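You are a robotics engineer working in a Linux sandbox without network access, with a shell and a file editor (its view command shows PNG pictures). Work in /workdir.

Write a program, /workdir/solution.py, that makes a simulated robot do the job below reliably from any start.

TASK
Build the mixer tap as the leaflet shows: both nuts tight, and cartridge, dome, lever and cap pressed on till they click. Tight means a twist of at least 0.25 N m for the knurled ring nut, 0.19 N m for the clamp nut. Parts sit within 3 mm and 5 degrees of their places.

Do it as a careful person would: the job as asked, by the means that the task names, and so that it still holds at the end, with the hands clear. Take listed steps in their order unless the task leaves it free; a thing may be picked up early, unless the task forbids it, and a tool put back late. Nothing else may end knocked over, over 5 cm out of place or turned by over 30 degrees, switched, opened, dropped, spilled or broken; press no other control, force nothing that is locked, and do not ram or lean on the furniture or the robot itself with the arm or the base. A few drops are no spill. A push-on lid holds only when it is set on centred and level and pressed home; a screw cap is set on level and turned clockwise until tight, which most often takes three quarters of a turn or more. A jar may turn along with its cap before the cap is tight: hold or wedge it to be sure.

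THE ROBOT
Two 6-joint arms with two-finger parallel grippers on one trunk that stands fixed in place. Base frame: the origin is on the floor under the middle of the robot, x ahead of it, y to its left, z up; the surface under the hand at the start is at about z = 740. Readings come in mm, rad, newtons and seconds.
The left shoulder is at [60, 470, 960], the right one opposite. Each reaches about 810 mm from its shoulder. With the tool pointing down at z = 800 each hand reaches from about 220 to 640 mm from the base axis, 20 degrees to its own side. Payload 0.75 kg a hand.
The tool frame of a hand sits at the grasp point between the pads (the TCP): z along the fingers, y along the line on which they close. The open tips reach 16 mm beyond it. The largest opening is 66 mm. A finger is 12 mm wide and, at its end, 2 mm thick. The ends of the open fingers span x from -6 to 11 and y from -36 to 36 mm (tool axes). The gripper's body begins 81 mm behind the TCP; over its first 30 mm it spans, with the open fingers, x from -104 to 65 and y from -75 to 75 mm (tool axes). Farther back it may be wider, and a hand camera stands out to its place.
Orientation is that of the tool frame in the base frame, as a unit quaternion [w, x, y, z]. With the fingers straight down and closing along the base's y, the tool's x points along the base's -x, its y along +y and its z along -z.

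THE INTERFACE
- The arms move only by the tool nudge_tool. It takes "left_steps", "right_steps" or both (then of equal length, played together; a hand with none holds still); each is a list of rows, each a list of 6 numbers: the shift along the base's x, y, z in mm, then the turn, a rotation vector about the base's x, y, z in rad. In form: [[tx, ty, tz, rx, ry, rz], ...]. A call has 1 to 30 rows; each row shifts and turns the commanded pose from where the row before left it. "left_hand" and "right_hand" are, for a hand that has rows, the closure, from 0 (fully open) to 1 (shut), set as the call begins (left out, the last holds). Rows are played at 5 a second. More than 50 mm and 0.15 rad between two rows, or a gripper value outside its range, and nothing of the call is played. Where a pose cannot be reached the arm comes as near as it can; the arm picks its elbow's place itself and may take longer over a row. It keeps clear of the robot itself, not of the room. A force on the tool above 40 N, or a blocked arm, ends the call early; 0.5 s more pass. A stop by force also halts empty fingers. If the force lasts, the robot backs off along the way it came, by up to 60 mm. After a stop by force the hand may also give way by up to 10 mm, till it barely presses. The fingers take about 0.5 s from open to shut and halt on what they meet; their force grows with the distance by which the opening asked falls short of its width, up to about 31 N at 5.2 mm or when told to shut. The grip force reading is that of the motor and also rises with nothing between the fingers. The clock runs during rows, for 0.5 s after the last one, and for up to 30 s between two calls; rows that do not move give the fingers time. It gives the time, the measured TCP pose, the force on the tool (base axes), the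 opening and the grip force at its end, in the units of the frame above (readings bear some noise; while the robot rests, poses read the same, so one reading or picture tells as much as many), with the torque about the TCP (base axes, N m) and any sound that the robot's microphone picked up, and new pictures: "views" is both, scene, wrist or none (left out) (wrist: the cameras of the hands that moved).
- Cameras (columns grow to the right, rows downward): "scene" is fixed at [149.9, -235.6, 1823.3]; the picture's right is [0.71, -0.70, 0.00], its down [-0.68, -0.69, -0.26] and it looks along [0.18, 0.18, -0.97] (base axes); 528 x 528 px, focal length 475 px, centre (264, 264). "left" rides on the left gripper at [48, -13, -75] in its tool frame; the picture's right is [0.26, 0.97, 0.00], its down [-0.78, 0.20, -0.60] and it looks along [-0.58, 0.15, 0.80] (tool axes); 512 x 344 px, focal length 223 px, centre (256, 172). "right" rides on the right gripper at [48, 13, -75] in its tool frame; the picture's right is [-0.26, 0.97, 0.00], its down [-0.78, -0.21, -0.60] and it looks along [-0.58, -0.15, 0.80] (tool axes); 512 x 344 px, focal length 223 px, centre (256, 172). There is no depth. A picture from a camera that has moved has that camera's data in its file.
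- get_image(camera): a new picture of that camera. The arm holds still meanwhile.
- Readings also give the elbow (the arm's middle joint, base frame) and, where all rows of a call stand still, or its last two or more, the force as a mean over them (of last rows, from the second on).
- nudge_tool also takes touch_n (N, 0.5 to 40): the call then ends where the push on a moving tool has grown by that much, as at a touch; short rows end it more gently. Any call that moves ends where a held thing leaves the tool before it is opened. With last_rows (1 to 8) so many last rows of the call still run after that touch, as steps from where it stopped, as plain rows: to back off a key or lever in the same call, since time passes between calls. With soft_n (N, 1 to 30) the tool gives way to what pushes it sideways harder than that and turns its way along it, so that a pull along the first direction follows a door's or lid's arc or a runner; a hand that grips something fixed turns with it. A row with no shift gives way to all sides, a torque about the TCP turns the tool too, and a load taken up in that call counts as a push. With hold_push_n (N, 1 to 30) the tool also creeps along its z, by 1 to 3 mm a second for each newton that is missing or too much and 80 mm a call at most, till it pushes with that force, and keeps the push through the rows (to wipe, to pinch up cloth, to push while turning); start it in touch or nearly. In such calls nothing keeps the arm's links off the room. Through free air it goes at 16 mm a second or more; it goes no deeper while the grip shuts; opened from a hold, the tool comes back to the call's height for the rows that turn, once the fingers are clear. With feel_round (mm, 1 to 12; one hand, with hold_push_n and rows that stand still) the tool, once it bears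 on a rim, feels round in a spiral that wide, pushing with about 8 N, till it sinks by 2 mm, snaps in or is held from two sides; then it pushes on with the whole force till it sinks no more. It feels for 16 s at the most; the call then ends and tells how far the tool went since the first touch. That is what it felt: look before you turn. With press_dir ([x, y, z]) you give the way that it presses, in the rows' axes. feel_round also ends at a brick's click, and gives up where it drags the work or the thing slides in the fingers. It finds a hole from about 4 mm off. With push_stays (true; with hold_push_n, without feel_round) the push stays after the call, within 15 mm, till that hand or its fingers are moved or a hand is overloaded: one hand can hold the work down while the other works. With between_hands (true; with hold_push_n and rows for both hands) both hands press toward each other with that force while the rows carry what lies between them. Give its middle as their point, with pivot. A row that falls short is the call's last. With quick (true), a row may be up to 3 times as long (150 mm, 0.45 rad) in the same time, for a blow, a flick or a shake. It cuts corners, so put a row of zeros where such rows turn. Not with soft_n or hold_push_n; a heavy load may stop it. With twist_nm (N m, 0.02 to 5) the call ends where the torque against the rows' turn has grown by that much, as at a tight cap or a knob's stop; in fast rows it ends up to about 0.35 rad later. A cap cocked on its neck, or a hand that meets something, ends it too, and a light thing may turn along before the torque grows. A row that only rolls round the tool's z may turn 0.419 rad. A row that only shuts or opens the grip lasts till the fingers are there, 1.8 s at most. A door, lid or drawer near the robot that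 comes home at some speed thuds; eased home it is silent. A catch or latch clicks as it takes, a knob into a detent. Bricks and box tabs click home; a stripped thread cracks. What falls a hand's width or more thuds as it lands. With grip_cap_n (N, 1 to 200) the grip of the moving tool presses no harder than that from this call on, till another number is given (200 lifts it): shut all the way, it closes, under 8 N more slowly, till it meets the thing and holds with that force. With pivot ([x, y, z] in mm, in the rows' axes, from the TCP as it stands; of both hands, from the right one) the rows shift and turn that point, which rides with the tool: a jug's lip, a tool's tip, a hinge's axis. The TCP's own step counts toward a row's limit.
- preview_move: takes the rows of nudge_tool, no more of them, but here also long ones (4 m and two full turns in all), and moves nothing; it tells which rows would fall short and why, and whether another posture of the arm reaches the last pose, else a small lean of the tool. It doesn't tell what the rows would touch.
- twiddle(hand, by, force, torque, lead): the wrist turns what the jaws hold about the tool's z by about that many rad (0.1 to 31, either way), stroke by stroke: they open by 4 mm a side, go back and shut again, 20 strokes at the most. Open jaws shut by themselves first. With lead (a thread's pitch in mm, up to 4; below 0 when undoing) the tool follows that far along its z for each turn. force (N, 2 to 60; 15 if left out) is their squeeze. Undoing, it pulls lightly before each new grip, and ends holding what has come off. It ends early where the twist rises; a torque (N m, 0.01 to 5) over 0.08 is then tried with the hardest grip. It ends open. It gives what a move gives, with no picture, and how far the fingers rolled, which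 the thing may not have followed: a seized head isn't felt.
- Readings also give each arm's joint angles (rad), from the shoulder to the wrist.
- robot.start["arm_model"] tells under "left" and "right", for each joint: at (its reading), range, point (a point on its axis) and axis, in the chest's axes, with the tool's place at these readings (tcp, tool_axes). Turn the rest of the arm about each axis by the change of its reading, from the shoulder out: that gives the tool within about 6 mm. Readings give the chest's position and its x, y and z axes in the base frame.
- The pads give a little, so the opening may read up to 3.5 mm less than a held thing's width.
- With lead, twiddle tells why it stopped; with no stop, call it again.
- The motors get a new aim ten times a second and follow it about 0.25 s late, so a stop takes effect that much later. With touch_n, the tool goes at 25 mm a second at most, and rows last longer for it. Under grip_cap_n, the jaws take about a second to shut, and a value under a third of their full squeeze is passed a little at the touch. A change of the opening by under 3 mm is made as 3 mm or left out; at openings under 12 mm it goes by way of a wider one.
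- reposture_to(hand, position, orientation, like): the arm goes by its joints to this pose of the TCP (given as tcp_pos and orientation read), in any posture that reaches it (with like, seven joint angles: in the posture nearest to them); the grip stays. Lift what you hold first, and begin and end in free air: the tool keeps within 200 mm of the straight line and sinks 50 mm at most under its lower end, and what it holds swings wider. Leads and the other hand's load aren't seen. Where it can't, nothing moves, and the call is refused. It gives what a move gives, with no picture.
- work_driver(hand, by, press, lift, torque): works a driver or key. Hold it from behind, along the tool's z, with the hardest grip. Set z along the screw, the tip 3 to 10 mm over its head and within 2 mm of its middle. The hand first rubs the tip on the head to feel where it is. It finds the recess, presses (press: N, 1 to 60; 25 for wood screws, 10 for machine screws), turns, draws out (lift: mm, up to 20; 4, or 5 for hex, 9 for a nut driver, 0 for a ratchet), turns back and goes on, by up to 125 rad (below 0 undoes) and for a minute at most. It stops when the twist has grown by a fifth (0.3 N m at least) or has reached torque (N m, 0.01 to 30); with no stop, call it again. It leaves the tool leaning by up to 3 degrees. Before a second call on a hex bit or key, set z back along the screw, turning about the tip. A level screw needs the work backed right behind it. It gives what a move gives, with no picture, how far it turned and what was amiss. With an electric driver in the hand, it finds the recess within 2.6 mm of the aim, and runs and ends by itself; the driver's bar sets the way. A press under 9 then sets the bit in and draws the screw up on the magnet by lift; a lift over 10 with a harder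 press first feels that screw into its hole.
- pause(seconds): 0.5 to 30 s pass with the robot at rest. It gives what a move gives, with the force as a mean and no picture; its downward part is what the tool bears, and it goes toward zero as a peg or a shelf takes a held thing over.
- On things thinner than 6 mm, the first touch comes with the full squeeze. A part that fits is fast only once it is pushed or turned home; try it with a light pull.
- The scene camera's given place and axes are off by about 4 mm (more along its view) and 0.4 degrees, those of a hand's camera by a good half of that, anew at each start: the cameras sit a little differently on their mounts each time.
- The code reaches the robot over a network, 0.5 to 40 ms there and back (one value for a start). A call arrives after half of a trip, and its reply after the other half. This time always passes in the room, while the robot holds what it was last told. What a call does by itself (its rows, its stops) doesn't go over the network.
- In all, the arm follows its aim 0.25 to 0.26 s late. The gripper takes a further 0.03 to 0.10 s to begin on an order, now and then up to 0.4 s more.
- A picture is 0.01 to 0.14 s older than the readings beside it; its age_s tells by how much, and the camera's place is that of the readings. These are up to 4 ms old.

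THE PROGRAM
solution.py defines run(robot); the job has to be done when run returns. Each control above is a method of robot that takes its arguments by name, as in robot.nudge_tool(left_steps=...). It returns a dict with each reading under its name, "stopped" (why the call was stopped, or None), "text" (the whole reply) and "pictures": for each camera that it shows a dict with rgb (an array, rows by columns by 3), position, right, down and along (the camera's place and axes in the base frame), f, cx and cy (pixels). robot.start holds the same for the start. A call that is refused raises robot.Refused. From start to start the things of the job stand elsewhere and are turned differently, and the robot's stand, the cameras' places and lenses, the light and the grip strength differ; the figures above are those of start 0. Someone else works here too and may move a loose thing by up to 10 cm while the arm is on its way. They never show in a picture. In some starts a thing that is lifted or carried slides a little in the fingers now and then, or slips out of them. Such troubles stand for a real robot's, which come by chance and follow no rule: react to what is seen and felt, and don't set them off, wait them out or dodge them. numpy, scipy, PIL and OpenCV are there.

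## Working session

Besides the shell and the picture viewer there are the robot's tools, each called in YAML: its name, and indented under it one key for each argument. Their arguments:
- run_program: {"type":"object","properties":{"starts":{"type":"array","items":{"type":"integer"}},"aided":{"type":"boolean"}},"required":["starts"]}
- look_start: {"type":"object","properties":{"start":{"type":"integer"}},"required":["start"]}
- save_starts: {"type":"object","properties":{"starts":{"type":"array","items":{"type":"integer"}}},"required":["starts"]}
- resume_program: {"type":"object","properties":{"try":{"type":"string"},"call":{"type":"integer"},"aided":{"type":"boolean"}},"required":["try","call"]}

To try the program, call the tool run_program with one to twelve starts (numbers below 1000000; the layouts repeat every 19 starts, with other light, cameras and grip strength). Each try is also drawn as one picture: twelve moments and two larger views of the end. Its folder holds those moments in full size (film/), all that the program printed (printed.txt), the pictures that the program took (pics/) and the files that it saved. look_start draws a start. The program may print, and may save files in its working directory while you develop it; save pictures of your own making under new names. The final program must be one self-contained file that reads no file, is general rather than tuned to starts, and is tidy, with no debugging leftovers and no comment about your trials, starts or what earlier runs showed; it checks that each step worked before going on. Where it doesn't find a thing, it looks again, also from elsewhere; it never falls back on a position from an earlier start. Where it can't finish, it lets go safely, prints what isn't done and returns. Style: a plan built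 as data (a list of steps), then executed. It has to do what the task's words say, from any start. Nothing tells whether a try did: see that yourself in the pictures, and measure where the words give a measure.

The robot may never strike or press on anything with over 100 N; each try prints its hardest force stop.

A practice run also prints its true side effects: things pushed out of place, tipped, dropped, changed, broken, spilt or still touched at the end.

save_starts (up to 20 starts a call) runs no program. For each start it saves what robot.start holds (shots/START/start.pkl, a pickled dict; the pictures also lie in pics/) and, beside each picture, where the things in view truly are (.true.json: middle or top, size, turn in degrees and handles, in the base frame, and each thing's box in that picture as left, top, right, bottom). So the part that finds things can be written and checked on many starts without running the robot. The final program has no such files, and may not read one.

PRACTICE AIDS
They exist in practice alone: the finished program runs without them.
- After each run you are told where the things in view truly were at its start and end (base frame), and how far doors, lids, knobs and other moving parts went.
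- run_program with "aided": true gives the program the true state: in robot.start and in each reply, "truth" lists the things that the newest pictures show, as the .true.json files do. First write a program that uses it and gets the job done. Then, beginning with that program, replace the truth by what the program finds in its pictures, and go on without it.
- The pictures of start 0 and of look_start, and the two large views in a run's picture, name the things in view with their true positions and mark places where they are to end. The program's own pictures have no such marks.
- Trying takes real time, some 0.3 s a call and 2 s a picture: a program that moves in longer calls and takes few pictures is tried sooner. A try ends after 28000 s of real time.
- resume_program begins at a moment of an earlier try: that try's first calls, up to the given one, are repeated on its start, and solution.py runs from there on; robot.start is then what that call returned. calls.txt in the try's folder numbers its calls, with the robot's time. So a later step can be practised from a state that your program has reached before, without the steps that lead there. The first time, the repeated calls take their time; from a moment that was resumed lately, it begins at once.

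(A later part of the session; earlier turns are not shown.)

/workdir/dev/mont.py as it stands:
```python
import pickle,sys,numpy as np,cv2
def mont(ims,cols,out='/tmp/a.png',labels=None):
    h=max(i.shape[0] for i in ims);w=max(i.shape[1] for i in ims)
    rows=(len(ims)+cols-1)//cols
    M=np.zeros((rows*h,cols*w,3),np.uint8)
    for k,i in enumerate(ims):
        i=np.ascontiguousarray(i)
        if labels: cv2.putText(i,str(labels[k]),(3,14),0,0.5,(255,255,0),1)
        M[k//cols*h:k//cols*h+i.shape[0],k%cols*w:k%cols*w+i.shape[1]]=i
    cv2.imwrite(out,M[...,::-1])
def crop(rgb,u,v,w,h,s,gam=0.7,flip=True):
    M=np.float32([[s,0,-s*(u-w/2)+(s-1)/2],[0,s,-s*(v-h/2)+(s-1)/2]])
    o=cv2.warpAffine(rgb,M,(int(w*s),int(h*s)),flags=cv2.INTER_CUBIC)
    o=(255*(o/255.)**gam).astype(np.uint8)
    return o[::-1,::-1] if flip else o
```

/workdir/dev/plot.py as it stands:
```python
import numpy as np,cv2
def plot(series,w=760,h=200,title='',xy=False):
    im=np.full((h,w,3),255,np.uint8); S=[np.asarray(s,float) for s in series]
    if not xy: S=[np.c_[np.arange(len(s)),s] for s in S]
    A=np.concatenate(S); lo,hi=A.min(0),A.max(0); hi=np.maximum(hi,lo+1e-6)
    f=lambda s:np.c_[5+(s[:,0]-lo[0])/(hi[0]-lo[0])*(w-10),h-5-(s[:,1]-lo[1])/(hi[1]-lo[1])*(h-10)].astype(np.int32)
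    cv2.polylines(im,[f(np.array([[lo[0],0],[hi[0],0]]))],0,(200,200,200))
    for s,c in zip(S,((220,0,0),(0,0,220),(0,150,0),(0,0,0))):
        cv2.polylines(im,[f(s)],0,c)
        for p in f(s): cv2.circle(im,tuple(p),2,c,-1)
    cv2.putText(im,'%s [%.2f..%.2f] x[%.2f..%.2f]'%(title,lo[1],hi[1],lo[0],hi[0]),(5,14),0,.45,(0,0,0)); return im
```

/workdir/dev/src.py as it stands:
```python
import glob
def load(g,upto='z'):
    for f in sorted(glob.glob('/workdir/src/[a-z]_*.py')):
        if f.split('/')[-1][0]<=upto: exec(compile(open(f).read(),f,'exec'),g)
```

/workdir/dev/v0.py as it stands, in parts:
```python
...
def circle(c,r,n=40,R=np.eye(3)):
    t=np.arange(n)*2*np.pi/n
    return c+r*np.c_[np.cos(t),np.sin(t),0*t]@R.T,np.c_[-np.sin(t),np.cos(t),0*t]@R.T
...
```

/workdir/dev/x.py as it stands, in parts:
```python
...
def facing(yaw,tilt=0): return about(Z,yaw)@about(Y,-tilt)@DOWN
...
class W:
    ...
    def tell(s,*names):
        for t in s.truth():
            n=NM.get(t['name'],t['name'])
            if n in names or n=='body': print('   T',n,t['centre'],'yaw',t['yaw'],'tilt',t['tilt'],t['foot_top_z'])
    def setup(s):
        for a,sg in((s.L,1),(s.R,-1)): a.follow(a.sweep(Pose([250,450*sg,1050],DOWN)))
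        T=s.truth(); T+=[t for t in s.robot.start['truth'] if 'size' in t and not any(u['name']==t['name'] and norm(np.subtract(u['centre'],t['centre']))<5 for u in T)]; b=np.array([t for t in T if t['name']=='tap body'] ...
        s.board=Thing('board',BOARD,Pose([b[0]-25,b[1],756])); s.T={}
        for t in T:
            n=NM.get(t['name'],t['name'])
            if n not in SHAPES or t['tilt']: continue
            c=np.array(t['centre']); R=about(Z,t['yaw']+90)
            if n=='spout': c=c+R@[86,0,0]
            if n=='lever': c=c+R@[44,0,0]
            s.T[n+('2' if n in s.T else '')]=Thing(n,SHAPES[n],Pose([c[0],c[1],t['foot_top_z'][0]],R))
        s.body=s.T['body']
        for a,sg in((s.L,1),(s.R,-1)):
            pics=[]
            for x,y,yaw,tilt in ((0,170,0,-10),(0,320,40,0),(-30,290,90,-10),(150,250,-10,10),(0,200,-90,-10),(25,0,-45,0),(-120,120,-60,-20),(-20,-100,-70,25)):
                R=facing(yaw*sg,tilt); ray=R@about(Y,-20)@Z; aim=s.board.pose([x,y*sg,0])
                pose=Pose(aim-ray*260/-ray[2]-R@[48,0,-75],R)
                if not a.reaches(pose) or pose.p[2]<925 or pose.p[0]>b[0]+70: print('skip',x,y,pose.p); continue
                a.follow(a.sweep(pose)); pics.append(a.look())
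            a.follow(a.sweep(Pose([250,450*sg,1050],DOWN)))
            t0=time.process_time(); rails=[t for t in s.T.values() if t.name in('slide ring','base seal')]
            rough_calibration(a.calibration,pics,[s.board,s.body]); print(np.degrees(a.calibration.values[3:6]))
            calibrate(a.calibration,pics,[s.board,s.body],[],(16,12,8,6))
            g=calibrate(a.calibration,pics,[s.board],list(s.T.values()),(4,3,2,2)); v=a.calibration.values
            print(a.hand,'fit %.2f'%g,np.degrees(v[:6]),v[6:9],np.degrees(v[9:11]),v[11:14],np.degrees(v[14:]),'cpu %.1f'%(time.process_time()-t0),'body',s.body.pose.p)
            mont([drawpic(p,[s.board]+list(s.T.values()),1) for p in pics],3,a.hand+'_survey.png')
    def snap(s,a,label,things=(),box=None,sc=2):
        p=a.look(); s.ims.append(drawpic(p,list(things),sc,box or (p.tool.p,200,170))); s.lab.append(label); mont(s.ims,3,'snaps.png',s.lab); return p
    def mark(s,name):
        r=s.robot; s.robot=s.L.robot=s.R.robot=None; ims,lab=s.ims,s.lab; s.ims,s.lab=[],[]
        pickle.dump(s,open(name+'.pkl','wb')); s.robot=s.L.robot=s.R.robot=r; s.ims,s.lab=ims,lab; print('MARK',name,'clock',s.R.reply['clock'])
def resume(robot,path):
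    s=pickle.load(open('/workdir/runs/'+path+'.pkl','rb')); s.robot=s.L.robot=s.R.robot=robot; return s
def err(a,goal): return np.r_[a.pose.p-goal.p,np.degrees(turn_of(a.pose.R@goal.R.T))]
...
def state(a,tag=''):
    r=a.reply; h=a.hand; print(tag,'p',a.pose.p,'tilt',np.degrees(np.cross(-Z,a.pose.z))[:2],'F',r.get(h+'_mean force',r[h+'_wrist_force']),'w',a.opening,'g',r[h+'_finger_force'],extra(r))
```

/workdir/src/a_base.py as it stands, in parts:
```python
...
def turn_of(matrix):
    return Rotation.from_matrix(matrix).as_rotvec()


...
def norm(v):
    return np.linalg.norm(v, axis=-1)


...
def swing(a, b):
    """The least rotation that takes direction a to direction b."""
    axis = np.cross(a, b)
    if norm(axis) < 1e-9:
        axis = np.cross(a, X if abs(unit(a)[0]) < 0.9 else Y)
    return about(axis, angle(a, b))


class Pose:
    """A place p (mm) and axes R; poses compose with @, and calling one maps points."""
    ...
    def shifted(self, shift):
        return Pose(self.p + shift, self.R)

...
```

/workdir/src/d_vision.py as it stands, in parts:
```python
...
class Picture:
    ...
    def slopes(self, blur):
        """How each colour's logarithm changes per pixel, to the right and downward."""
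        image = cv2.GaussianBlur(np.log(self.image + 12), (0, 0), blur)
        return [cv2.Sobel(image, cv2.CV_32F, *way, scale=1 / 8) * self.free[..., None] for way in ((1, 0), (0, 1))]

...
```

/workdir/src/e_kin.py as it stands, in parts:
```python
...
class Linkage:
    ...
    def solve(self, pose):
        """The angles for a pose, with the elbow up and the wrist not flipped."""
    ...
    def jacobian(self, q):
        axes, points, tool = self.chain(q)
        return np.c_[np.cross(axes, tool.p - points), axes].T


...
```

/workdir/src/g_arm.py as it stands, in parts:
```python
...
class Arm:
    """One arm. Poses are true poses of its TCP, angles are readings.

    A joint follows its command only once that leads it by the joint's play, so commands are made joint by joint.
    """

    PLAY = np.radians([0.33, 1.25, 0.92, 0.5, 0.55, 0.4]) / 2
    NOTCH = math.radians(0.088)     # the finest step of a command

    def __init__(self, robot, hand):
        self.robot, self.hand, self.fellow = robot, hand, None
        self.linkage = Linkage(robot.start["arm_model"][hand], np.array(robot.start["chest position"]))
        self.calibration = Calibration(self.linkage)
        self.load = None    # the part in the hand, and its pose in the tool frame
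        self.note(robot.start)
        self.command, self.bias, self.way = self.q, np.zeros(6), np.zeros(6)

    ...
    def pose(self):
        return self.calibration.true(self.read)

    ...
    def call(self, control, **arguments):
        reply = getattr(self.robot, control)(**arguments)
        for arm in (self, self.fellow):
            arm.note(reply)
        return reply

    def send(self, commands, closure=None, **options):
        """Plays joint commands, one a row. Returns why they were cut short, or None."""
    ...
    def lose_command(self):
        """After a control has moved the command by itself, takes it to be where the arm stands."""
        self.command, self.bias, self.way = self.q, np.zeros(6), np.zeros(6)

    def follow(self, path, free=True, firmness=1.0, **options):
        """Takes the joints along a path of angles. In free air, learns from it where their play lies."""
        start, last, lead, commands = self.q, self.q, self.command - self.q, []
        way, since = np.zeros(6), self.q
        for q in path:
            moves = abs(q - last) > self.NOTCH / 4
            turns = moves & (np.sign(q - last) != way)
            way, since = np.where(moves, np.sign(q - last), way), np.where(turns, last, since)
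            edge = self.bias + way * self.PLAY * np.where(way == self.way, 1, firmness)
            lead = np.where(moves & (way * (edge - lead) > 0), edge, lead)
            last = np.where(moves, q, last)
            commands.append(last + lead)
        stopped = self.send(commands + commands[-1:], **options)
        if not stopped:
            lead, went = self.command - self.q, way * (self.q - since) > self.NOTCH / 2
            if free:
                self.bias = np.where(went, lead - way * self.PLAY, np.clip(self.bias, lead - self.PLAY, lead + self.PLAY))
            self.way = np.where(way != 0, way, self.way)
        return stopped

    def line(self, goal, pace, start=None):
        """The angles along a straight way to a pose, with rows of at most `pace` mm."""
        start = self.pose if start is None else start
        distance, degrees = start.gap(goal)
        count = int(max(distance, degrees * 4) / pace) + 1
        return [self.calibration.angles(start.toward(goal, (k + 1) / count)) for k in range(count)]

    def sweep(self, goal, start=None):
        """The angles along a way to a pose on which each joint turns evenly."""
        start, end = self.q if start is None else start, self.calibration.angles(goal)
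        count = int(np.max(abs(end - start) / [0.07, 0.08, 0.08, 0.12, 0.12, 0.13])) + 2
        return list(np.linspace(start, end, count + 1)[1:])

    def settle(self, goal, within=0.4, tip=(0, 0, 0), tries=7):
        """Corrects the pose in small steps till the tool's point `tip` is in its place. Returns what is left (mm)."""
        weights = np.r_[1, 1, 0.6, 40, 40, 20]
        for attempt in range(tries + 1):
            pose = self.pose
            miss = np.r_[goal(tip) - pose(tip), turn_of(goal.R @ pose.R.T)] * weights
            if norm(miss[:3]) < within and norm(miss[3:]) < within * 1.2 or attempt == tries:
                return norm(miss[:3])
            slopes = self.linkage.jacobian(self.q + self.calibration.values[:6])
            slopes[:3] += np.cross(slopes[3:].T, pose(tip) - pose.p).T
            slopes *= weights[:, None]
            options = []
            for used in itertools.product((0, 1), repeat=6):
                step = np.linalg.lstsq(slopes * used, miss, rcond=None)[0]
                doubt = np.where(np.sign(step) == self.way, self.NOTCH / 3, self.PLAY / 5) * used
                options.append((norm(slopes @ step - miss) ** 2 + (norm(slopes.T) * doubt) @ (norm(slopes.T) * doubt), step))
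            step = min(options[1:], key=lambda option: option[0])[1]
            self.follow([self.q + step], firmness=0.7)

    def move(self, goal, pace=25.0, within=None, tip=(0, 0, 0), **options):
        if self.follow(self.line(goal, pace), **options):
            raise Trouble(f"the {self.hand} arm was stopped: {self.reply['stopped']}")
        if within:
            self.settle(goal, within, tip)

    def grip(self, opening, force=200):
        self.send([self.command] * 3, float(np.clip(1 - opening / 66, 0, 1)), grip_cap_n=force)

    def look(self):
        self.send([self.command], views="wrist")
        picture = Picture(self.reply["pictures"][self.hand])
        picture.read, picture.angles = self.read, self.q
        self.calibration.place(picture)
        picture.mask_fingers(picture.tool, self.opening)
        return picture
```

```bash
cd /workdir/dev; export OMP_NUM_THREADS=1 OPENBLAS_NUM_THREADS=1; cat > k1.py <<'E'
import pickle,numpy as np
from plot import plot; from mont import mont
L=pickle.load(open('../runs/009_start7/d.pkl','rb'))
C,Q,Rr=(np.degrees(np.array([l[k] for l in L])) for k in range(3)); Q=Q-C[0]; Rr=Rr-C[0]; C=C-C[0]
ims=[]
for j in range(6):
    ims.append(plot([C[:,j],Q[:,j]],w=1100,h=190,title='q%d'%j)); ims.append(plot([np.c_[C[:63,j],Q[:63,j]],np.c_[C[:63,j],Rr[:63,j]]],w=300,h=190,xy=True))
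import cv2
cv2.imwrite('/tmp/a.png',np.vstack([np.hstack(ims[2*j:2*j+2]) for j in range(6)])[...,::-1])
E
python3 k1.py
```

```text
(no output)
```

View /tmp/a.png

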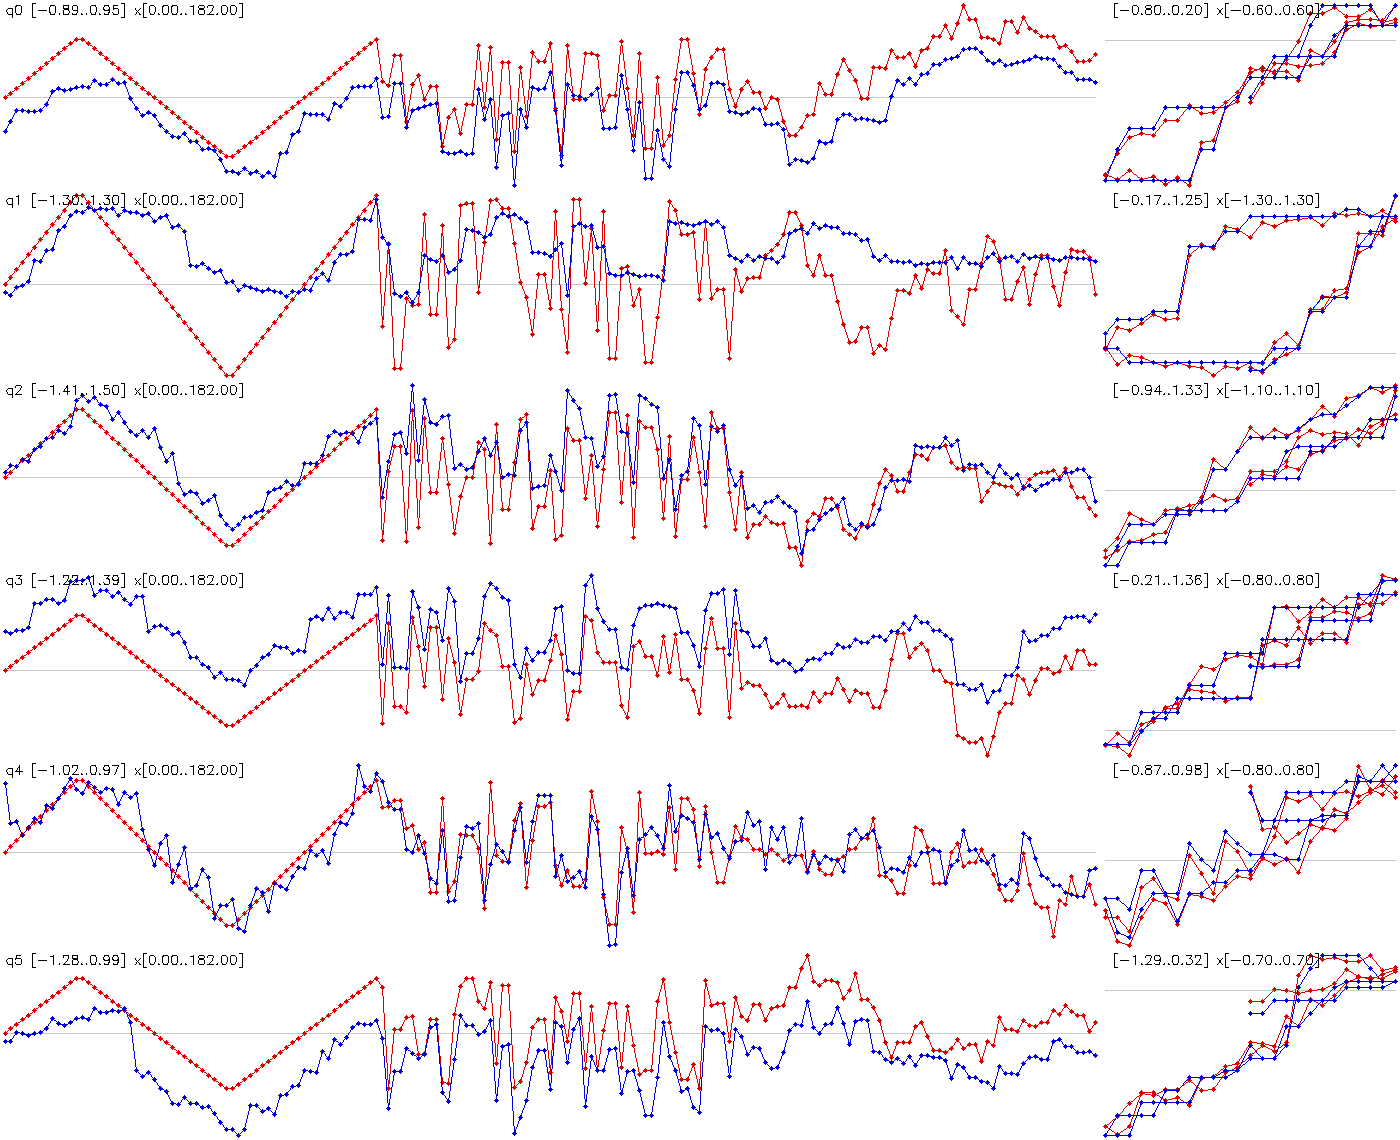

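```bash
cd /workdir/dev; export OMP_NUM_THREADS=1 OPENBLAS_NUM_THREADS=1; cat > k2.py <<'E'
import pickle,numpy as np,sys
import src; src.load(globals(),'e')
from lib0 import R_of
np.set_printoptions(precision=2,suppress=True,linewidth=200)
L=pickle.load(open('../runs/009_start7/d.pkl','rb'))
C,Q,Rr=(np.degrees(np.array([l[k] for l in L])) for k in range(3))
print('repeat calls: change of joint readings (notches)')
print(np.array([np.round((Rr[k]-Rr[k-1])/.088) for k in range(1,len(L)) if np.all(C[k]==C[k-1])]).astype(int).T)
print('ramp'); print(np.round(np.diff(Rr[13:63],axis=0)/.088).astype(int).T)
am,D=pickle.load(open('../runs/006_start12/d.pkl','rb'))
for s in (slice(84,93),slice(177,186)):
    print(np.array([r['right_tcp_pos'] for p,R,r in D[s]]).T)
print(np.array([r['left_tcp_pos'] for p,R,r in D[:186:8]]).T)
E
python3 k2.py
```

```text
repeat calls: change of joint readings (notches)
[[ 0  0  0  0  0  0  0  0  0  0  0  0  0  0  0  0  0  0  0  0  0  0]
 [ 0 -1 -1  0  0  0  0  0  0  0  0  0  0  0  0  0  0  0  0  0  0  1]
 [ 1  0  0  0  0  0  0  0  0  0  1  0  0  0  0  0  0  0  0 -1  0  0]
 [ 0  0  0  0  0  0  0  0  0  0  0  0  0  0  0  0  0  0  0  0  0  0]
 [ 0  0  0  0  0  0  1  1 -1  0  0  0  0 -1  0  0  0  0 -1  0 -1  0]
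 [ 0  0  0  0  0  0  0  0  0  0  0  0  0  0  0  0  0  0  0  0  0  0]]
ramp
[[ 0  1  0  0  0  0 -1 -2  0 -1  0  0 -1 -1  0  0  0  0  0 -1  0  0 -1 -2  0  0  0  0  0  0  0  0  2  0  3  1  1  0  0  0  0  1  0  1  1  0  0  0  1]
 [ 0  0  1  0 -1  0  0  0  0  0  0  0 -1  0 -1  0  0 -6  0  0 -1  0  0 -1 -1  0 -1  0  0  0  0  0  0  0  0  0  0  0  1  0  0  3  1  0  0  5  1  0  3]
 [ 0  0 -1 -1 -1  0 -1 -1 -1  0  0  0 -2 -3  0 -5 -2  0  0 -1  0  0 -3 -3  0  0  3  0  0  0  5  0  0  0  0  1  3  0  0  4  1  0  0  0  1  0  3  0  0]
 [ 0 -1 -1  0  0  0  0  0  0  0 -5  0  0  0 -3  0  0 -3  0  0  0 -3  0  0  0  0  0  1  1  0  2  0  0  0  0  0  0  6  0  0  0  0  0  0  0  5  0  0  0]
 [ 0  0  0  0 -1  0  0  0  0 -3 -4  0  1  1 -5  1  2 -6  0  3  0 -5  1  0  0 -4 -1  3  2  0 -3  3  0  1  0  1  0  2  0 -1  0  5  1  0  0  5 -1  0  2]
 [ 0  1  1  0  0  0 -1 -2 -6 -1  0  0 -1 -1  0  0  0 -1  0 -3  0  0  0 -2  0  0  0  3  0  0  0  0  3  0  1  0  3 -1  0  3  0  1  1  0  1  0  0  0  1]]
[[ 414.6  427.1  407.3  424.3  424.5  424.6  424.7  424.8  424.8]
 [-150.8 -143.5 -150.9 -155.9 -155.7 -155.6 -155.5 -155.4 -155.4]
 [ 948.3  952.1  943.1  959.2  959.4  959.5  959.6  959.6  959.7]]
[[ 342.1  348.4  351.5  334.   347.3  351.7  346.   346.1  346.1]
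 [-356.4 -344.6 -343.2 -345.3 -350.7 -352.3 -355.1 -355.1 -355.1]
 [ 852.1  852.2  856.5  854.3  855.6  844.9  855.1  855.2  855.4]]
[[ 252.8  252.1  251.7  251.4  251.2  251.   251.   250.9  250.8  250.8  250.8  250.8  250.7  250.7  250.7  250.7  250.7  250.7  250.7  250.7  250.7  250.7  250.7  250.7]
 [ 448.8  448.7  449.   449.2  449.2  449.3  449.4  449.2  449.2  449.2  449.3  449.3  449.3  449.3  449.3  449.3  449.3  449.3  449.3  449.3  449.3  449.3  449.3  449.3]
 [1056.3 1055.7 1055.6 1055.4 1055.4 1055.4 1055.4 1055.9 1055.9 1056.  1056.  1056.1 1056.1 1056.1 1056.1 1056.1 1056.2 1056.2 1056.2 1056.2 1056.2 1056.2 1056.2 1056.2]]
```

```bash
cd /workdir/dev; export OMP_NUM_THREADS=1 OPENBLAS_NUM_THREADS=1; cat > k1.py <<'E'
import pickle,numpy as np,cv2
from mont import mont
L=pickle.load(open('../runs/009_start7/d.pkl','rb'))
C,Q,Rr=(np.degrees(np.array([l[k] for l in L])) for k in range(3))
ims=[]
for j in range(6):
    im=np.full((400,440,3),255,np.uint8); b=np.median(C[:,j]-Q[:,j]); s=110 if j in(1,2) else 170
    f=lambda x,y:(int(220+x*s),int(200-y*s))
    for g in np.arange(-2,2.1,.5): cv2.line(im,f(g,-3),f(g,3),(225,225,225)); cv2.line(im,f(-3,g),f(3,g),(225,225,225))
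    cv2.line(im,f(-3,-3),f(3,3),(150,150,150))
    for k in range(2,len(L)):
        dc=C[k,j]-C[k-1,j]
        col=(0,0,0) if dc==0 else (0,160,0) if k<63 else (220,0,0) if dc>0 else (0,0,220)
        cv2.circle(im,f(C[k,j]-Q[k-1,j]-b,Q[k,j]-Q[k-1,j]),2,col,-1)
    ims.append(im)
mont(ims,3,labels=['q%d'%j for j in range(6)])
E
python3 k1.py
```

```text
(no output)
```

View /tmp/a.png

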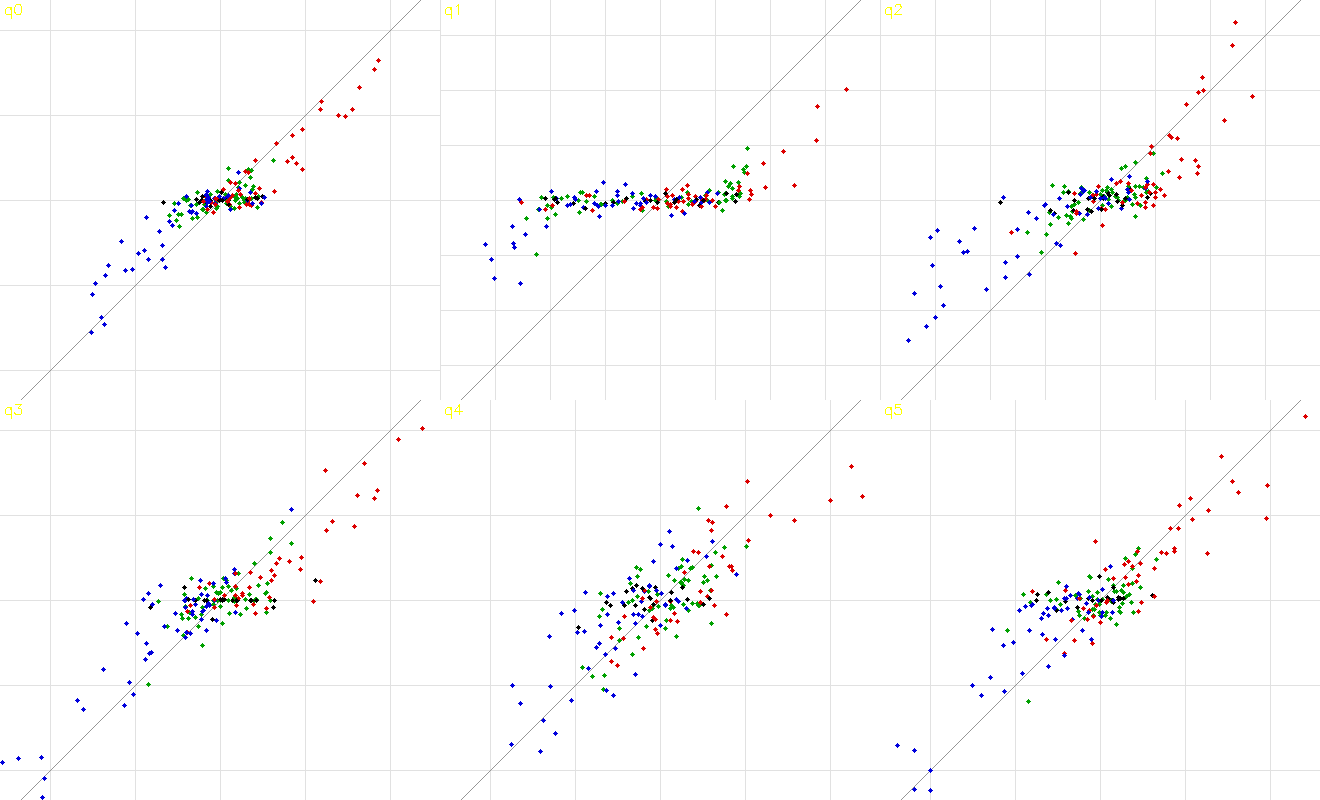

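```bash
cd /workdir
python3 - <<'E'
s=open('src/g_arm.py').read()
s=s.replace("PLAY = np.radians([0.33, 1.25, 0.92, 0.5, 0.55, 0.4]) / 2","PLAY = np.radians([0.12, 0.65, 0.3, 0.12, 0.05, 0.1])")
s=s.replace("NOTCH = math.radians(0.088)     # the finest step of a command","NOTCH = math.radians(0.088)     # the finest step of a command\n    SLIP = math.radians(0.13)       # how far a joint stops from where it should")
s=s.replace("""                self.bias = np.where(went, lead - way * self.PLAY, np.clip(self.bias, lead - self.PLAY, lead + self.PLAY))
""","""                seen = np.where(went, lead - way * self.PLAY, np.clip(self.bias, lead - self.PLAY, lead + self.PLAY))
                change = seen - self.bias
                self.bias = seen - 0.5 * np.clip(change, -2 * self.SLIP, 2 * self.SLIP)
""")
s=s.replace("""            edge = self.bias + way * self.PLAY * np.where(way == self.way, 1, firmness)
            lead = np.where(moves & (way * (edge - lead) > 0), edge, lead)
""","""            lead = np.where(moves, self.bias + way * self.PLAY, lead)
""").replace("free=True, firmness=1.0,","free=True,").replace(", firmness=0.7","")
s=s.replace("""                doubt = np.where(np.sign(step) == self.way, self.NOTCH / 3, self.PLAY / 5) * used
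                options.append((norm(slopes @ step - miss) ** 2 + (norm(slopes.T) * doubt) @ (norm(slopes.T) * doubt), step))
""","""                options.append((norm(slopes @ step - miss) ** 2 + ((slopes * used * self.SLIP) ** 2).sum(), step))
""").replace("            self.way = np.where(way != 0, way, self.way)\n","")
s=s.replace("self.command, self.bias, self.way = self.q, np.zeros(6), np.zeros(6)","self.command, self.bias = self.q, np.zeros(6)")
s=s.replace("within=0.4, tip","within=0.7, tip").replace("np.r_[1, 1, 0.6, 40, 40, 20]","np.r_[1, 1, 0.5, 40, 40, 20]")
open('src/g_arm.py','w').write(s)
s=open('dev/x.py').read()
s+='''
def up(p,d): return p.shifted([0,0,d])
def goto(a,g,safe=935):
    p=a.pose
    if p.p[2]<safe-5: a.move(up(p,safe-p.p[2]))
    a.follow(a.sweep(up(g,max(0,safe-g.p[2]))))
    if g.p[2]<safe: a.move(g)
def pick(w,a,t,tips,yaw,force,tilt=0,width=66,off=(0,0,0)):
    """tips: height of the finger tips over the part's foot"""
    R=facing(yaw,tilt); g=Pose(t.pose(np.array(off)+[0,0,tips])-16*R[:,2],R); goto(a,up(g,45)); a.grip(width); a.settle(up(g,45),1.5)
    p=a.look(); old=t.pose; s=fit(t,[p],(3,3,.3,.2,.2,3),others=[w.board]); print('refit',t.name,'%.2f'%s,t.pose.p-old.p)
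    g=Pose(t.pose(np.array(off)+[0,0,tips])-16*R[:,2],R); a.move(g,8,1.0); print(' at',err(a,g)); hand=a.pose.inv@t.pose
    a.grip(0,force); a.grip(0,force); state(a,' gripped'); hand.p[1]=0; a.load=(t,hand); a.move(up(g,30),8); state(a,' lifted')
    t.pose=a.pose@hand; p=w.snap(a,'held '+t.name,[t]); s=fit(t,[p],(1.5,1.5,1.5,3,3,3)); h2=p.tool.inv@t.pose; print(' inhand %.2f'%s,hand.p,h2.p,np.degrees(turn_of(h2.R@hand.R.T)))
def tool_for(w,a,z,yaw):
    t,hand=a.load; axis=hand.z; R0=facing(yaw,0); R=swing(R0@axis,Z)@R0
    return Pose(w.body.pose([0,0,z])-R@hand.p,R)
def seebody(w,a):
    p=a.look(); old=w.body.pose; s=fit(w.body,[p],(5,5,.2,.1,.1,4),others=[a.load[0]] if a.load else []); print('body %.2f'%s,w.body.pose.p,np.degrees(turn_of(w.body.pose.R))[2])
'''
open('dev/x.py','w').write(s)
E
cat > solution.py <<'E'
import sys; sys.path.insert(0,'/workdir/dev')
from x import *
def run(robot):
    w=W(robot); w.setup(); a=w.R; print(list(w.T)); w.mark('m0')
    # stiffness: press on the bare table
    g=Pose([270,-130,740+16+8],facing(50)); goto(a,up(g,30)); a.grip(0); a.move(g,5,1); state(a,'hover')
    q=a.q; c=a.command; J=a.linkage.jacobian(q); dq=np.linalg.solve(J,[0,0,-1,0,0,0])
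    for d in (3,6,9,12,15,18,21,24,28,32):
        a.send([c+dq*d]*3); state(a,'d%d'%d); print('      lead',np.degrees(a.command-a.q-a.bias))
    a.send([c]*2); a.move(up(g,60)); w.mark('m1')
    t=w.T['base seal']; pick(w,a,t,-4,25,4)
    goto(a,tool_for(w,a,140,45)); seebody(w,a); g=tool_for(w,a,134,45); a.move(g,5,.7); print(err(a,g)); t.pose=a.pose@a.load[1]; w.snap(a,'over',[t,w.body]); w.mark('m2')
    for z in (120,108,95,60,40):
        g=tool_for(w,a,z,45); a.follow(a.line(g,3),free=False); state(a,'z%d'%z); print('     ',err(a,g))
        if err(a,g)[2]>5: break
    w.snap(a,'down'); a.grip(66); w.snap(a,'open'); a.move(tool_for(w,a,150,45),10); w.snap(a,'up'); w.tell('base seal'); w.mark('m3')
E
```

```text
(no output)
```

run_program:
  starts: [12]
  aided: true

```text
start 12: the program ran to its end; ended at 136 s after 84 calls; force stops 3, the hardest at 59 N; side effects: none; picture: runs/010_start12/film.png
truly, at the start (base frame, mm): base seal middle [366.0, 26.0, 765.0], turned -90.0 degrees; base ring middle [466.0, 26.0, 762.0], turned -90.0 degrees; slide ring middle [366.0, 111.0, 766.0], turned -90.0 degrees; swivel spout middle [478.0, -300.0, 787.0], turned 0.0 degrees; slide ring middle [466.0, 111.0, 766.0], turned -90.0 degrees; limiter ring middle [322.0, -157.0, 760.0], turned 12.0 degrees; knurled ring nut middle [381.0, 223.0, 762.0], turned 35.0 degrees; tap cartridge middle [324.0, -92.0, 773.0], turned 84.0 degrees; clamp nut middle [499.0, 184.0, 766.0], turned 157.0 degrees; dome cover middle [411.0, -289.0, 772.0], turned -90.0 degrees; mixer lever middle [348.0, -333.0, 769.0], turned 0.0 degrees; lever cap middle [411.0, -369.0, 761.0], turned -90.0 degrees; tap body middle [441.0, -99.0, 820.0], turned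 -90.0 degrees; tap parts board middle [416.0, -99.0, 760.0], turned -90.0 degrees; leaflet middle [670.0, -122.0, 873.0], turned -84.0 degrees; fudge box middle [446.0, -512.0, 749.0], turned -3.0 degrees
truly, at the end (base frame, mm): base seal middle [442.0, -106.0, 876.0], turned -78.0 degrees; base ring middle [466.0, 26.0, 762.0], turned -90.0 degrees; slide ring middle [366.0, 111.0, 766.0], turned -90.0 degrees; swivel spout middle [478.0, -300.0, 787.0], turned 0.0 degrees; slide ring middle [466.0, 111.0, 766.0], turned -90.0 degrees; limiter ring middle [322.0, -157.0, 760.0], turned 12.0 degrees; knurled ring nut middle [381.0, 223.0, 762.0], turned 35.0 degrees; tap cartridge middle [265.0, -78.0, 774.0], turned 167.0 degrees; clamp nut middle [499.0, 184.0, 766.0], turned 157.0 degrees; dome cover middle [411.0, -289.0, 772.0], turned -90.0 degrees; mixer lever middle [348.0, -333.0, 769.0], turned 0.0 degrees; lever cap middle [411.0, -369.0, 761.0], turned -90.0 degrees; tap body middle [441.0, -99.0, 820.0], turned -90.0 degrees; tap parts board middle [416.0, -99.0, 760.0], turned -90.0 degrees; leaflet middle [670.0, -122.0, 873.0], turned -84.0 degrees; cup divider middle [443.0, 534.0, 806.0], turned -90.0 degrees
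truly, parts that move: brown mailer left inner wall turns from 90 (shut) to 0 (open) degrees: 0 at the start, 0 to 0 on the way, 0 at the end; brown mailer left wall top turns from 90 (shut) to 0 (open) degrees: 0 at the start, 0 to 0 on the way, 0 at the end; brown mailer left outer wall turns from 90 (shut) to 0 (open) degrees: -0 at the start, -0 to -0 on the way, -0 at the end
  0.14 -0.06  0.03]
d9 p [ 269.24 -130.68  755.27] tilt [-0.03 -0.02] F [0.23, -0.37, 5.16] w 0.0 g 24.7 
      lead [ 0.08  0.71  0.17  0.14 -0.06 -0.01]
d12 p [ 269.34 -130.68  755.27] tilt [-0.03 -0.03] F [-0.13, -0.65, 14.24] w 0.0 g 25.5 
      lead [ 0.09  1.13  0.18  0.12 -0.49  0.03]
d15 p [ 269.47 -130.69  755.28] tilt [0.07 0.01] F [-2.98, -5.37, 21.85] w 0.0 g 24.9 
      lead [ 0.15  1.58  0.15 -0.03 -0.83  0.22]
d18 p [ 269.58 -130.79  755.38] tilt [0.07 0.01] F [-3.33, -6.48, 29.16] w 0.0 g 25.5 
      lead [ 0.17  2.02  0.15 -0.05 -1.27  0.27]
d21 p [ 269.67 -130.8   755.39] tilt [ 0.12 -0.09] F [-5.08, -9.67, 37.0] w 0.0 g 25.3 
      lead [ 0.15  2.48  0.08  0.02 -1.57  0.2 ]
d24 p [ 268.63 -129.59  755.51] tilt [ 0.17 -0.18] F [-0.2, 0.4, -0.9] w 0.0 g 0.1 stops so far: 1, the hardest at 49 N stopped in row 2 (right hand): the force on the tool passed its limit at 49 N (the readings are from after the stop); the commanded pose is now the measured one
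      lead [0. 0. 0. 0. 0. 0.]
d28 p [ 269.14 -129.8   755.41] tilt [ 0.21 -0.29] F [-8.98, -13.62, 38.3] w 0.0 g 0.1 stops so far: 2, the hardest at 58 N stopped in row 3 (right hand): the force on the tool passed its limit at 58 N (the readings are from after the stop); the commanded pose is now the measured one
      lead [0. 0. 0. 0. 0. 0.]
d32 p [ 269.08 -129.8   755.48] tilt [ 0.05 -0.48] F [-10.47, -17.9, 40.07] w 0.0 g 0.2 stops so far: 3, the hardest at 59 N stopped in row 3 (right hand): the force on the tool passed its limit at 59 N (the readings are from after the stop); the commanded pose is now the measured one
      lead [0. 0. 0. 0. 0. 0.]
MARK m1 clock 89.8
refit base seal 0.56 [ 0.5   0.66 -0.04]
 at [ 0.26 -0.29  1.02 -0.47  0.24  0.28]
 gripped p [368.2   26.31 780.47] tilt [-0.09  0.08] F [-0.18, -0.33, -2.07] w 29.7 g 3.3 stops so far: 3, the hardest at 59 N
 lifted p [366.1   24.21 799.19] tilt [-0.58  0.24] F [5.5, 7.2, -4.7] w 29.7 g 3.4 stops so far: 3, the hardest at 59 N
 inhand 0.05 [ 0.02  0.   13.02] [ 0.78 -0.35 12.99] [-0.15 -1.13  0.01]
body 0.67 [441.12 -99.7  756.3 ] 0.0844936298859792
[-0.42 -0.27 -0.87 -0.12  0.01 -0.22]
MARK m2 clock 128.8
z120 p [ 439.04 -100.59  899.81] tilt [-0.17 -0.14] F [2.3, 2.3, 19.1] w 29.7 g 3.4 stops so far: 3, the hardest at 59 N
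      [-0.99 -0.66 10.5   0.32 -0.2  -0.05]
   T base seal [442.0, -106.0, 876.0] yaw -78.0 tilt 46 [853.0, 898.0]
   T body [441.0, -99.0, 820.0] yaw -90.0 tilt 0 [756.0, 884.0]
MARK m3 clock 135.5
```

View /workdir/runs/010_start12/snaps.png

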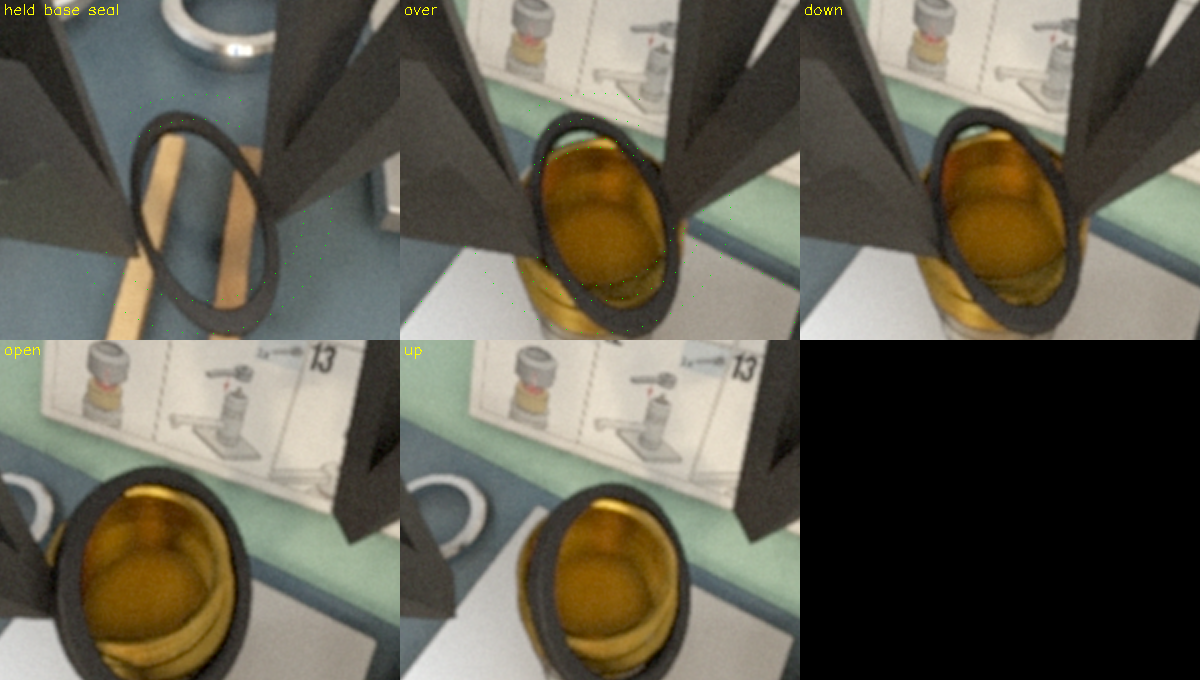

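```bash
cd /workdir; head -16 runs/010_start12/printed.txt; grep -n -B1 -A1 -E " (12[6-9]|8[89]|6[0-9])\." runs/010_start12/calls.txt | head -30
```

```text
skip 25 0 [408.03 -66.03 941.  ]
skip -120 120 [305.73   4.15 929.11]
[ 0.    1.5  -5.85]
left fit 0.82 [ 0.63 -0.12  0.87 -2.33  0.72 -4.51] [6.75 3.18 1.74] [-0.29 -0.15] [ 3.8  -1.11 -6.32] [ 0.05 -0.08 -0.13] cpu 2.3 body [440.9  -98.71 756.03]
[ 3.  -1.5  0. ]
right fit 0.67 [-0.57 -0.16 -0.85  2.21 -1.33 -1.28] [-9.72 -3.35 -3.13] [0.25 0.21] [0.07 0.71 0.75] [0.19 0.04 0.04] cpu 3.2 body [440.58 -99.48 756.44]
['base seal', 'base ring', 'slide ring', 'spout', 'slide ring2', 'limiter ring', 'ring nut', 'clamp nut', 'dome', 'lever', 'cap', 'body']
MARK m0 clock 64.2
hover p [ 269.64 -130.04  764.77] tilt [ 0.14 -0.06] F [0.6, 1.3, 3.9] w 0.0 g 24.6 
d3 p [ 269.59 -130.02  761.34] tilt [0.09 0.04] F [1.1, 1.17, 3.25] w 0.0 g 24.9 
      lead [ 0.12  0.66  0.29  0.   -0.06  0.14]
d6 p [ 269.61 -130.6   758.09] tilt [-0.03 -0.02] F [0.39, 0.98, 3.75] w 0.0 g 25.2 
      lead [ 0.12  0.66  0.23  0.14 -0.06  0.03]
d9 p [ 269.24 -130.68  755.27] tilt [-0.03 -0.02] F [0.23, -0.37, 5.16] w 0.0 g 24.7 
      lead [ 0.08  0.71  0.17  0.14 -0.06 -0.01]
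d12 p [ 269.34 -130.68  755.27] tilt [-0.03 -0.03] F [-0.13, -0.65, 14.24] w 0.0 g 25.5 
30-30 58.4 s nudge_tool
31:31 60.8 s nudge_tool
32:32 61.5 s nudge_tool
33:33 64.2 s nudge_tool
34-34 71.3 s nudge_tool
--
47-47 87.6 s nudge_tool
48:48 88.5 s nudge_tool
49:49 89.8 s nudge_tool
50-50 91.6 s nudge_tool
--
73-73 124.8 s nudge_tool
74:74 126.2 s nudge_tool
75:75 127.1 s nudge_tool
76:76 128.1 s nudge_tool
77:77 128.8 s nudge_tool
78-78 130.6 s nudge_tool
```

```bash
cd /workdir
cat >> dev/x.py <<'E'
def pick(w,a,t,tips,yaw,force,tilt=0,width=66,off=(0,0,0),shut=0,snap=True):
    R=facing(yaw,tilt); G=lambda:Pose(t.pose(np.array(off)+[0,0,tips])-16*R[:,2],R); g=G(); goto(a,up(g,45)); a.grip(width)
    p=a.look(); old=t.pose; s=fit(t,[p],(3,3,.3,.2,.2,3),others=[w.board]); 
    g=G(); a.move(up(g,20),8,1.5); a.move(g,8,1.0); e=err(a,g); hand=a.pose.inv@t.pose
    a.grip(shut,force); a.grip(shut,force); hand.p[1]=0; a.load=(t,hand); w0=a.opening; a.move(up(g,30),8)
    t.pose=a.pose@hand; p=w.snap(a,'held '+t.name,[t]) if snap else a.look(); s2=fit(t,[p],(1.5,1.5,1.5,3,3,3)); h2=p.tool.inv@t.pose
    print('pick',t.name,'fit %.2f'%s,'err',e[:3],'w',w0,a.opening,'g',a.reply[a.hand+'_finger_force'],'inhand %.2f'%s2,h2.p-hand.p,np.degrees(turn_of(h2.R@hand.R.T)))
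def put(w,a,p,yaw):
    t,hand=a.load; R0=facing(yaw,0); R=swing(R0@hand.z,Z)@R0; g=Pose(np.array(p)-R@hand.p,R); goto(a,up(g,20)); a.settle(up(g,20),1.5); a.move(g,5); t.pose=Pose([*(a.pose@hand).p[:2],p[2]]); a.grip(66); a.load=None; a.move(up(g,50))
def park(a): goto(a,Pose([250,450*np.sign(a.linkage.shoulder[1]),1050],DOWN))
def feel(a,r=3,push=10,d=(0,0,-1),rows=3):
    k=dict(feel_round=r) if r else {}
    a.call('nudge_tool',**{a.hand+'_steps':[[0]*6]*rows},hold_push_n=push,press_dir=list(d),**k); a.lose_command(); state(a,'   feel')
def where(w,a):
    t,hand=a.load; q=w.body.pose.inv@a.pose@hand; return np.r_[q.p,np.degrees(np.cross(Z,q.z))[:2]]
def descend(w,a,zs,yaw,pace=2):
    for z in zs:
        g=tool_for(w,a,z,yaw); a.follow(a.line(g,pace),free=False); print('   z',z,where(w,a),a.reply[a.hand+'_wrist_force'])
        if err(a,g)[2]>2.5: return False
    return True
def over(w,a,z,yaw):
    goto(a,tool_for(w,a,z+12,yaw)); seebody(w,a); g=tool_for(w,a,z,yaw); a.move(g,5,.7); print('   over',where(w,a))
E
cat > solution.py <<'E'
import sys; sys.path.insert(0,'/workdir/dev')
from x import *
def run(robot):
    w=resume(robot,'010_start12/m1'); a=w.R; L=w.L
    t=w.T['base seal']; pick(w,a,t,-4,25,200,shut=53); over(w,a,134,45); w.snap(a,'over')
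    descend(w,a,(122,115,108,95),45)
    w.snap(a,'down'); a.grip(66); a.move(tool_for(w,a,150,45),10); w.snap(a,'up'); w.tell('base seal'); w.mark('m2')
    t=w.T['base ring']; pick(w,a,t,2,60,200,tilt=15); over(w,a,134,45)
    if not descend(w,a,(122,115,108,100),45): feel(a); print(where(w,a))
    descend(w,a,(90,70,45),45); w.snap(a,'down'); a.grip(66); a.move(tool_for(w,a,150,45),10); w.snap(a,'up'); w.tell('base seal','base ring'); w.mark('m3')
    t=w.T['slide ring']; pick(w,a,t,-4,35,200,tilt=25); over(w,a,134,45)
    if not descend(w,a,(122,115,108,100),45): feel(a); print(where(w,a))
    descend(w,a,(90,70,55),45); w.snap(a,'down'); a.grip(66); a.move(tool_for(w,a,150,45),10); w.snap(a,'up'); w.tell('base seal','base ring','slide ring'); w.mark('m4')
E
```

```text
(no output)
```

resume_program:
  try: "010_start12"
  call: 49
  aided: true

```text
start 12: the program ran to its end; ended at 260 s after 94 calls; force stops 3, the hardest at 59 N; side effects: none; picture: runs/011_start12/film.png
truly, at the start (base frame, mm): base seal middle [366.0, 26.0, 765.0], turned -90.0 degrees; base ring middle [466.0, 26.0, 762.0], turned -90.0 degrees; slide ring middle [366.0, 111.0, 766.0], turned -90.0 degrees; swivel spout middle [478.0, -300.0, 787.0], turned 0.0 degrees; slide ring middle [466.0, 111.0, 766.0], turned -90.0 degrees; limiter ring middle [322.0, -157.0, 760.0], turned 12.0 degrees; knurled ring nut middle [381.0, 223.0, 762.0], turned 35.0 degrees; tap cartridge middle [324.0, -92.0, 773.0], turned 84.0 degrees; clamp nut middle [499.0, 184.0, 766.0], turned 157.0 degrees; dome cover middle [411.0, -289.0, 772.0], turned -90.0 degrees; mixer lever middle [348.0, -333.0, 769.0], turned 0.0 degrees; lever cap middle [411.0, -369.0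, 761.0], turned -90.0 degrees; tap body middle [441.0, -99.0, 820.0], turned -90.0 degrees; tap parts board middle [416.0, -99.0, 760.0], turned -90.0 degrees; leaflet middle [670.0, -122.0, 873.0], turned -84.0 degrees; fudge box middle [446.0, -512.0, 749.0], turned -3.0 degrees
truly, at the end (base frame, mm): base seal middle [358.0, 20.0, 765.0], turned -95.0 degrees; base ring middle [430.0, -108.0, 776.0], turned -103.0 degrees; slide ring middle [431.0, -107.0, 785.0], turned -79.0 degrees; swivel spout middle [470.0, -306.0, 787.0], turned 0.0 degrees; slide ring middle [458.0, 105.0, 766.0], turned -90.0 degrees; limiter ring middle [314.0, -163.0, 760.0], turned 12.0 degrees; knurled ring nut middle [373.0, 217.0, 762.0], turned 35.0 degrees; tap cartridge middle [264.0, -79.0, 774.0], turned 164.0 degrees; clamp nut middle [491.0, 178.0, 766.0], turned 157.0 degrees; dome cover middle [403.0, -296.0, 772.0], turned -90.0 degrees; mixer lever middle [340.0, -340.0, 769.0], turned 0.0 degrees; lever cap middle [403.0, -376.0, 761.0], turned -90.0 degrees; tap body middle [431.0, -108.0, 820.0], turned -90.0 degrees; tap parts board middle [408.0, -105.0, 760.0], turned -90.0 degrees; leaflet middle [670.0, -122.0, 873.0], turned -84.0 degrees; cup divider middle [443.0, 534.0, 806.0], turned -90.0 degrees
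truly, parts that move: brown mailer left inner wall turns from 90 (shut) to 0 (open) degrees: 0 at the start, 0 to 0 on the way, 0 at the end; brown mailer left wall top turns from 90 (shut) to 0 (open) degrees: 0 at the start, 0 to 0 on the way, 0 at the end
02  0.  ]
body 0.81 [441.16 -99.54 756.28] 0.0732208913517048
   over [  0.3    0.16 134.2    0.28   0.23]
   z 122 [ -1.31  -1.14 119.85  -0.5    0.91] [-8.4, -8.7, -1.2]
   z 115 [  0.07   0.42 116.08  -0.22   0.52] [2.6, 3.1, 4.3]
   z 108 [  0.3    0.49 110.89  -0.08   0.45] [0.9, 1.5, 4.3]
   T base seal [366.0, 26.0, 765.0] yaw -95.0 tilt 0 [763.0, 768.0]
   T body [441.0, -99.0, 820.0] yaw -90.0 tilt 0 [756.0, 884.0]
MARK m2 clock 132.4
pick base ring fit 0.80 err [0.53 0.02 0.31] w 57.0 57.0 g 32.5 inhand 0.86 [ 0.56 -0.3  -0.1 ] [ 0.1  -0.77 -0.02]
body 0.62 [440.45 -99.91 756.34] 0.47731976449680924
   over [  0.27   0.11 134.72   0.09   0.6 ]
   z 122 [  0.41  -0.4  123.24  -0.03   0.55] [2.6, 0.9, 2.7]
   z 115 [  0.31  -0.69 115.7   -0.08   0.64] [0.5, 0.3, 3.3]
   z 108 [  0.44  -0.14 111.84   0.14   0.36] [1.7, 1.5, 4.8]
   feel p [ 437.86 -102.66  811.04] tilt [ 12.88 -15.08] F [2.37, 2.41, 7.01] w 57.0 g 32.9 the right tool went since the first touch: [-0.6, -0.3, 0.6] stops so far: 3, the hardest at 59 N
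[ 1.92  0.77 37.3   2.27 -3.79]
   z 90 [-5.68 -4.67 74.32 -1.89  2.11] [7.5, 6.3, -9.8]
   z 70 [-5.77 -4.93 59.85 -1.42  2.23] [4.5, 3.2, 3.7]
   z 45 [-6.01 -5.47 35.81 -1.55  1.8 ] [6.2, 4.8, 9.1]
   T base seal [361.0, 22.0, 765.0] yaw -95.0 tilt 0 [763.0, 768.0]
   T base ring [434.0, -105.0, 776.0] yaw -103.0 tilt 0 [770.0, 782.0]
   T body [434.0, -105.0, 820.0] yaw -90.0 tilt 0 [756.0, 884.0]
MARK m3 clock 201.8
pick slide ring fit 0.06 err [ 0.13 -0.13  0.08] w 53.1 53.1 g 33.0 inhand 0.28 [0.84 0.93 0.05] [ 3.87 -0.72 -1.8 ]
body 0.08 [440.03 -99.84 756.35] 0.8339342101964047
   over [  0.74   0.32 134.01   0.27   0.14]
   z 122 [  0.57   0.21 126.55   0.23   0.27] [-1.5, -1.5, 6.8]
   feel p [ 435.87 -103.04  812.22] tilt [ 17.16 -17.86] F [4.32, 3.79, 5.32] w 53.1 g 32.8 the right tool went since the first touch: [0.2, 0.5, -66.3] stops so far: 3, the hardest at 59 N
[ 1.26  1.69 45.35  0.09 -0.01]
   z 90 [-2.94 -1.71 74.88 -0.75  1.07] [9.2, 9.5, -10.4]
   z 70 [-1.91 -1.76 61.96 -0.91  1.23] [-3.2, -1.9, 2.4]
   z 55 [-3.   -2.16 46.79 -0.8   1.33] [3.9, 4.5, 5.4]
   T base seal [358.0, 20.0, 765.0] yaw -95.0 tilt 0 [763.0, 768.0]
   T base ring [430.0, -108.0, 776.0] yaw -103.0 tilt 0 [770.0, 782.0]
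   T slide ring [431.0, -107.0, 785.0] yaw -79.0 tilt 0 [782.0, 789.0]
   T slide ring [458.0, 105.0, 766.0] yaw -90.0 tilt 0 [763.0, 770.0]
   T body [431.0, -108.0, 820.0] yaw -90.0 tilt 0 [756.0, 884.0]
MARK m4 clock 259.7
```

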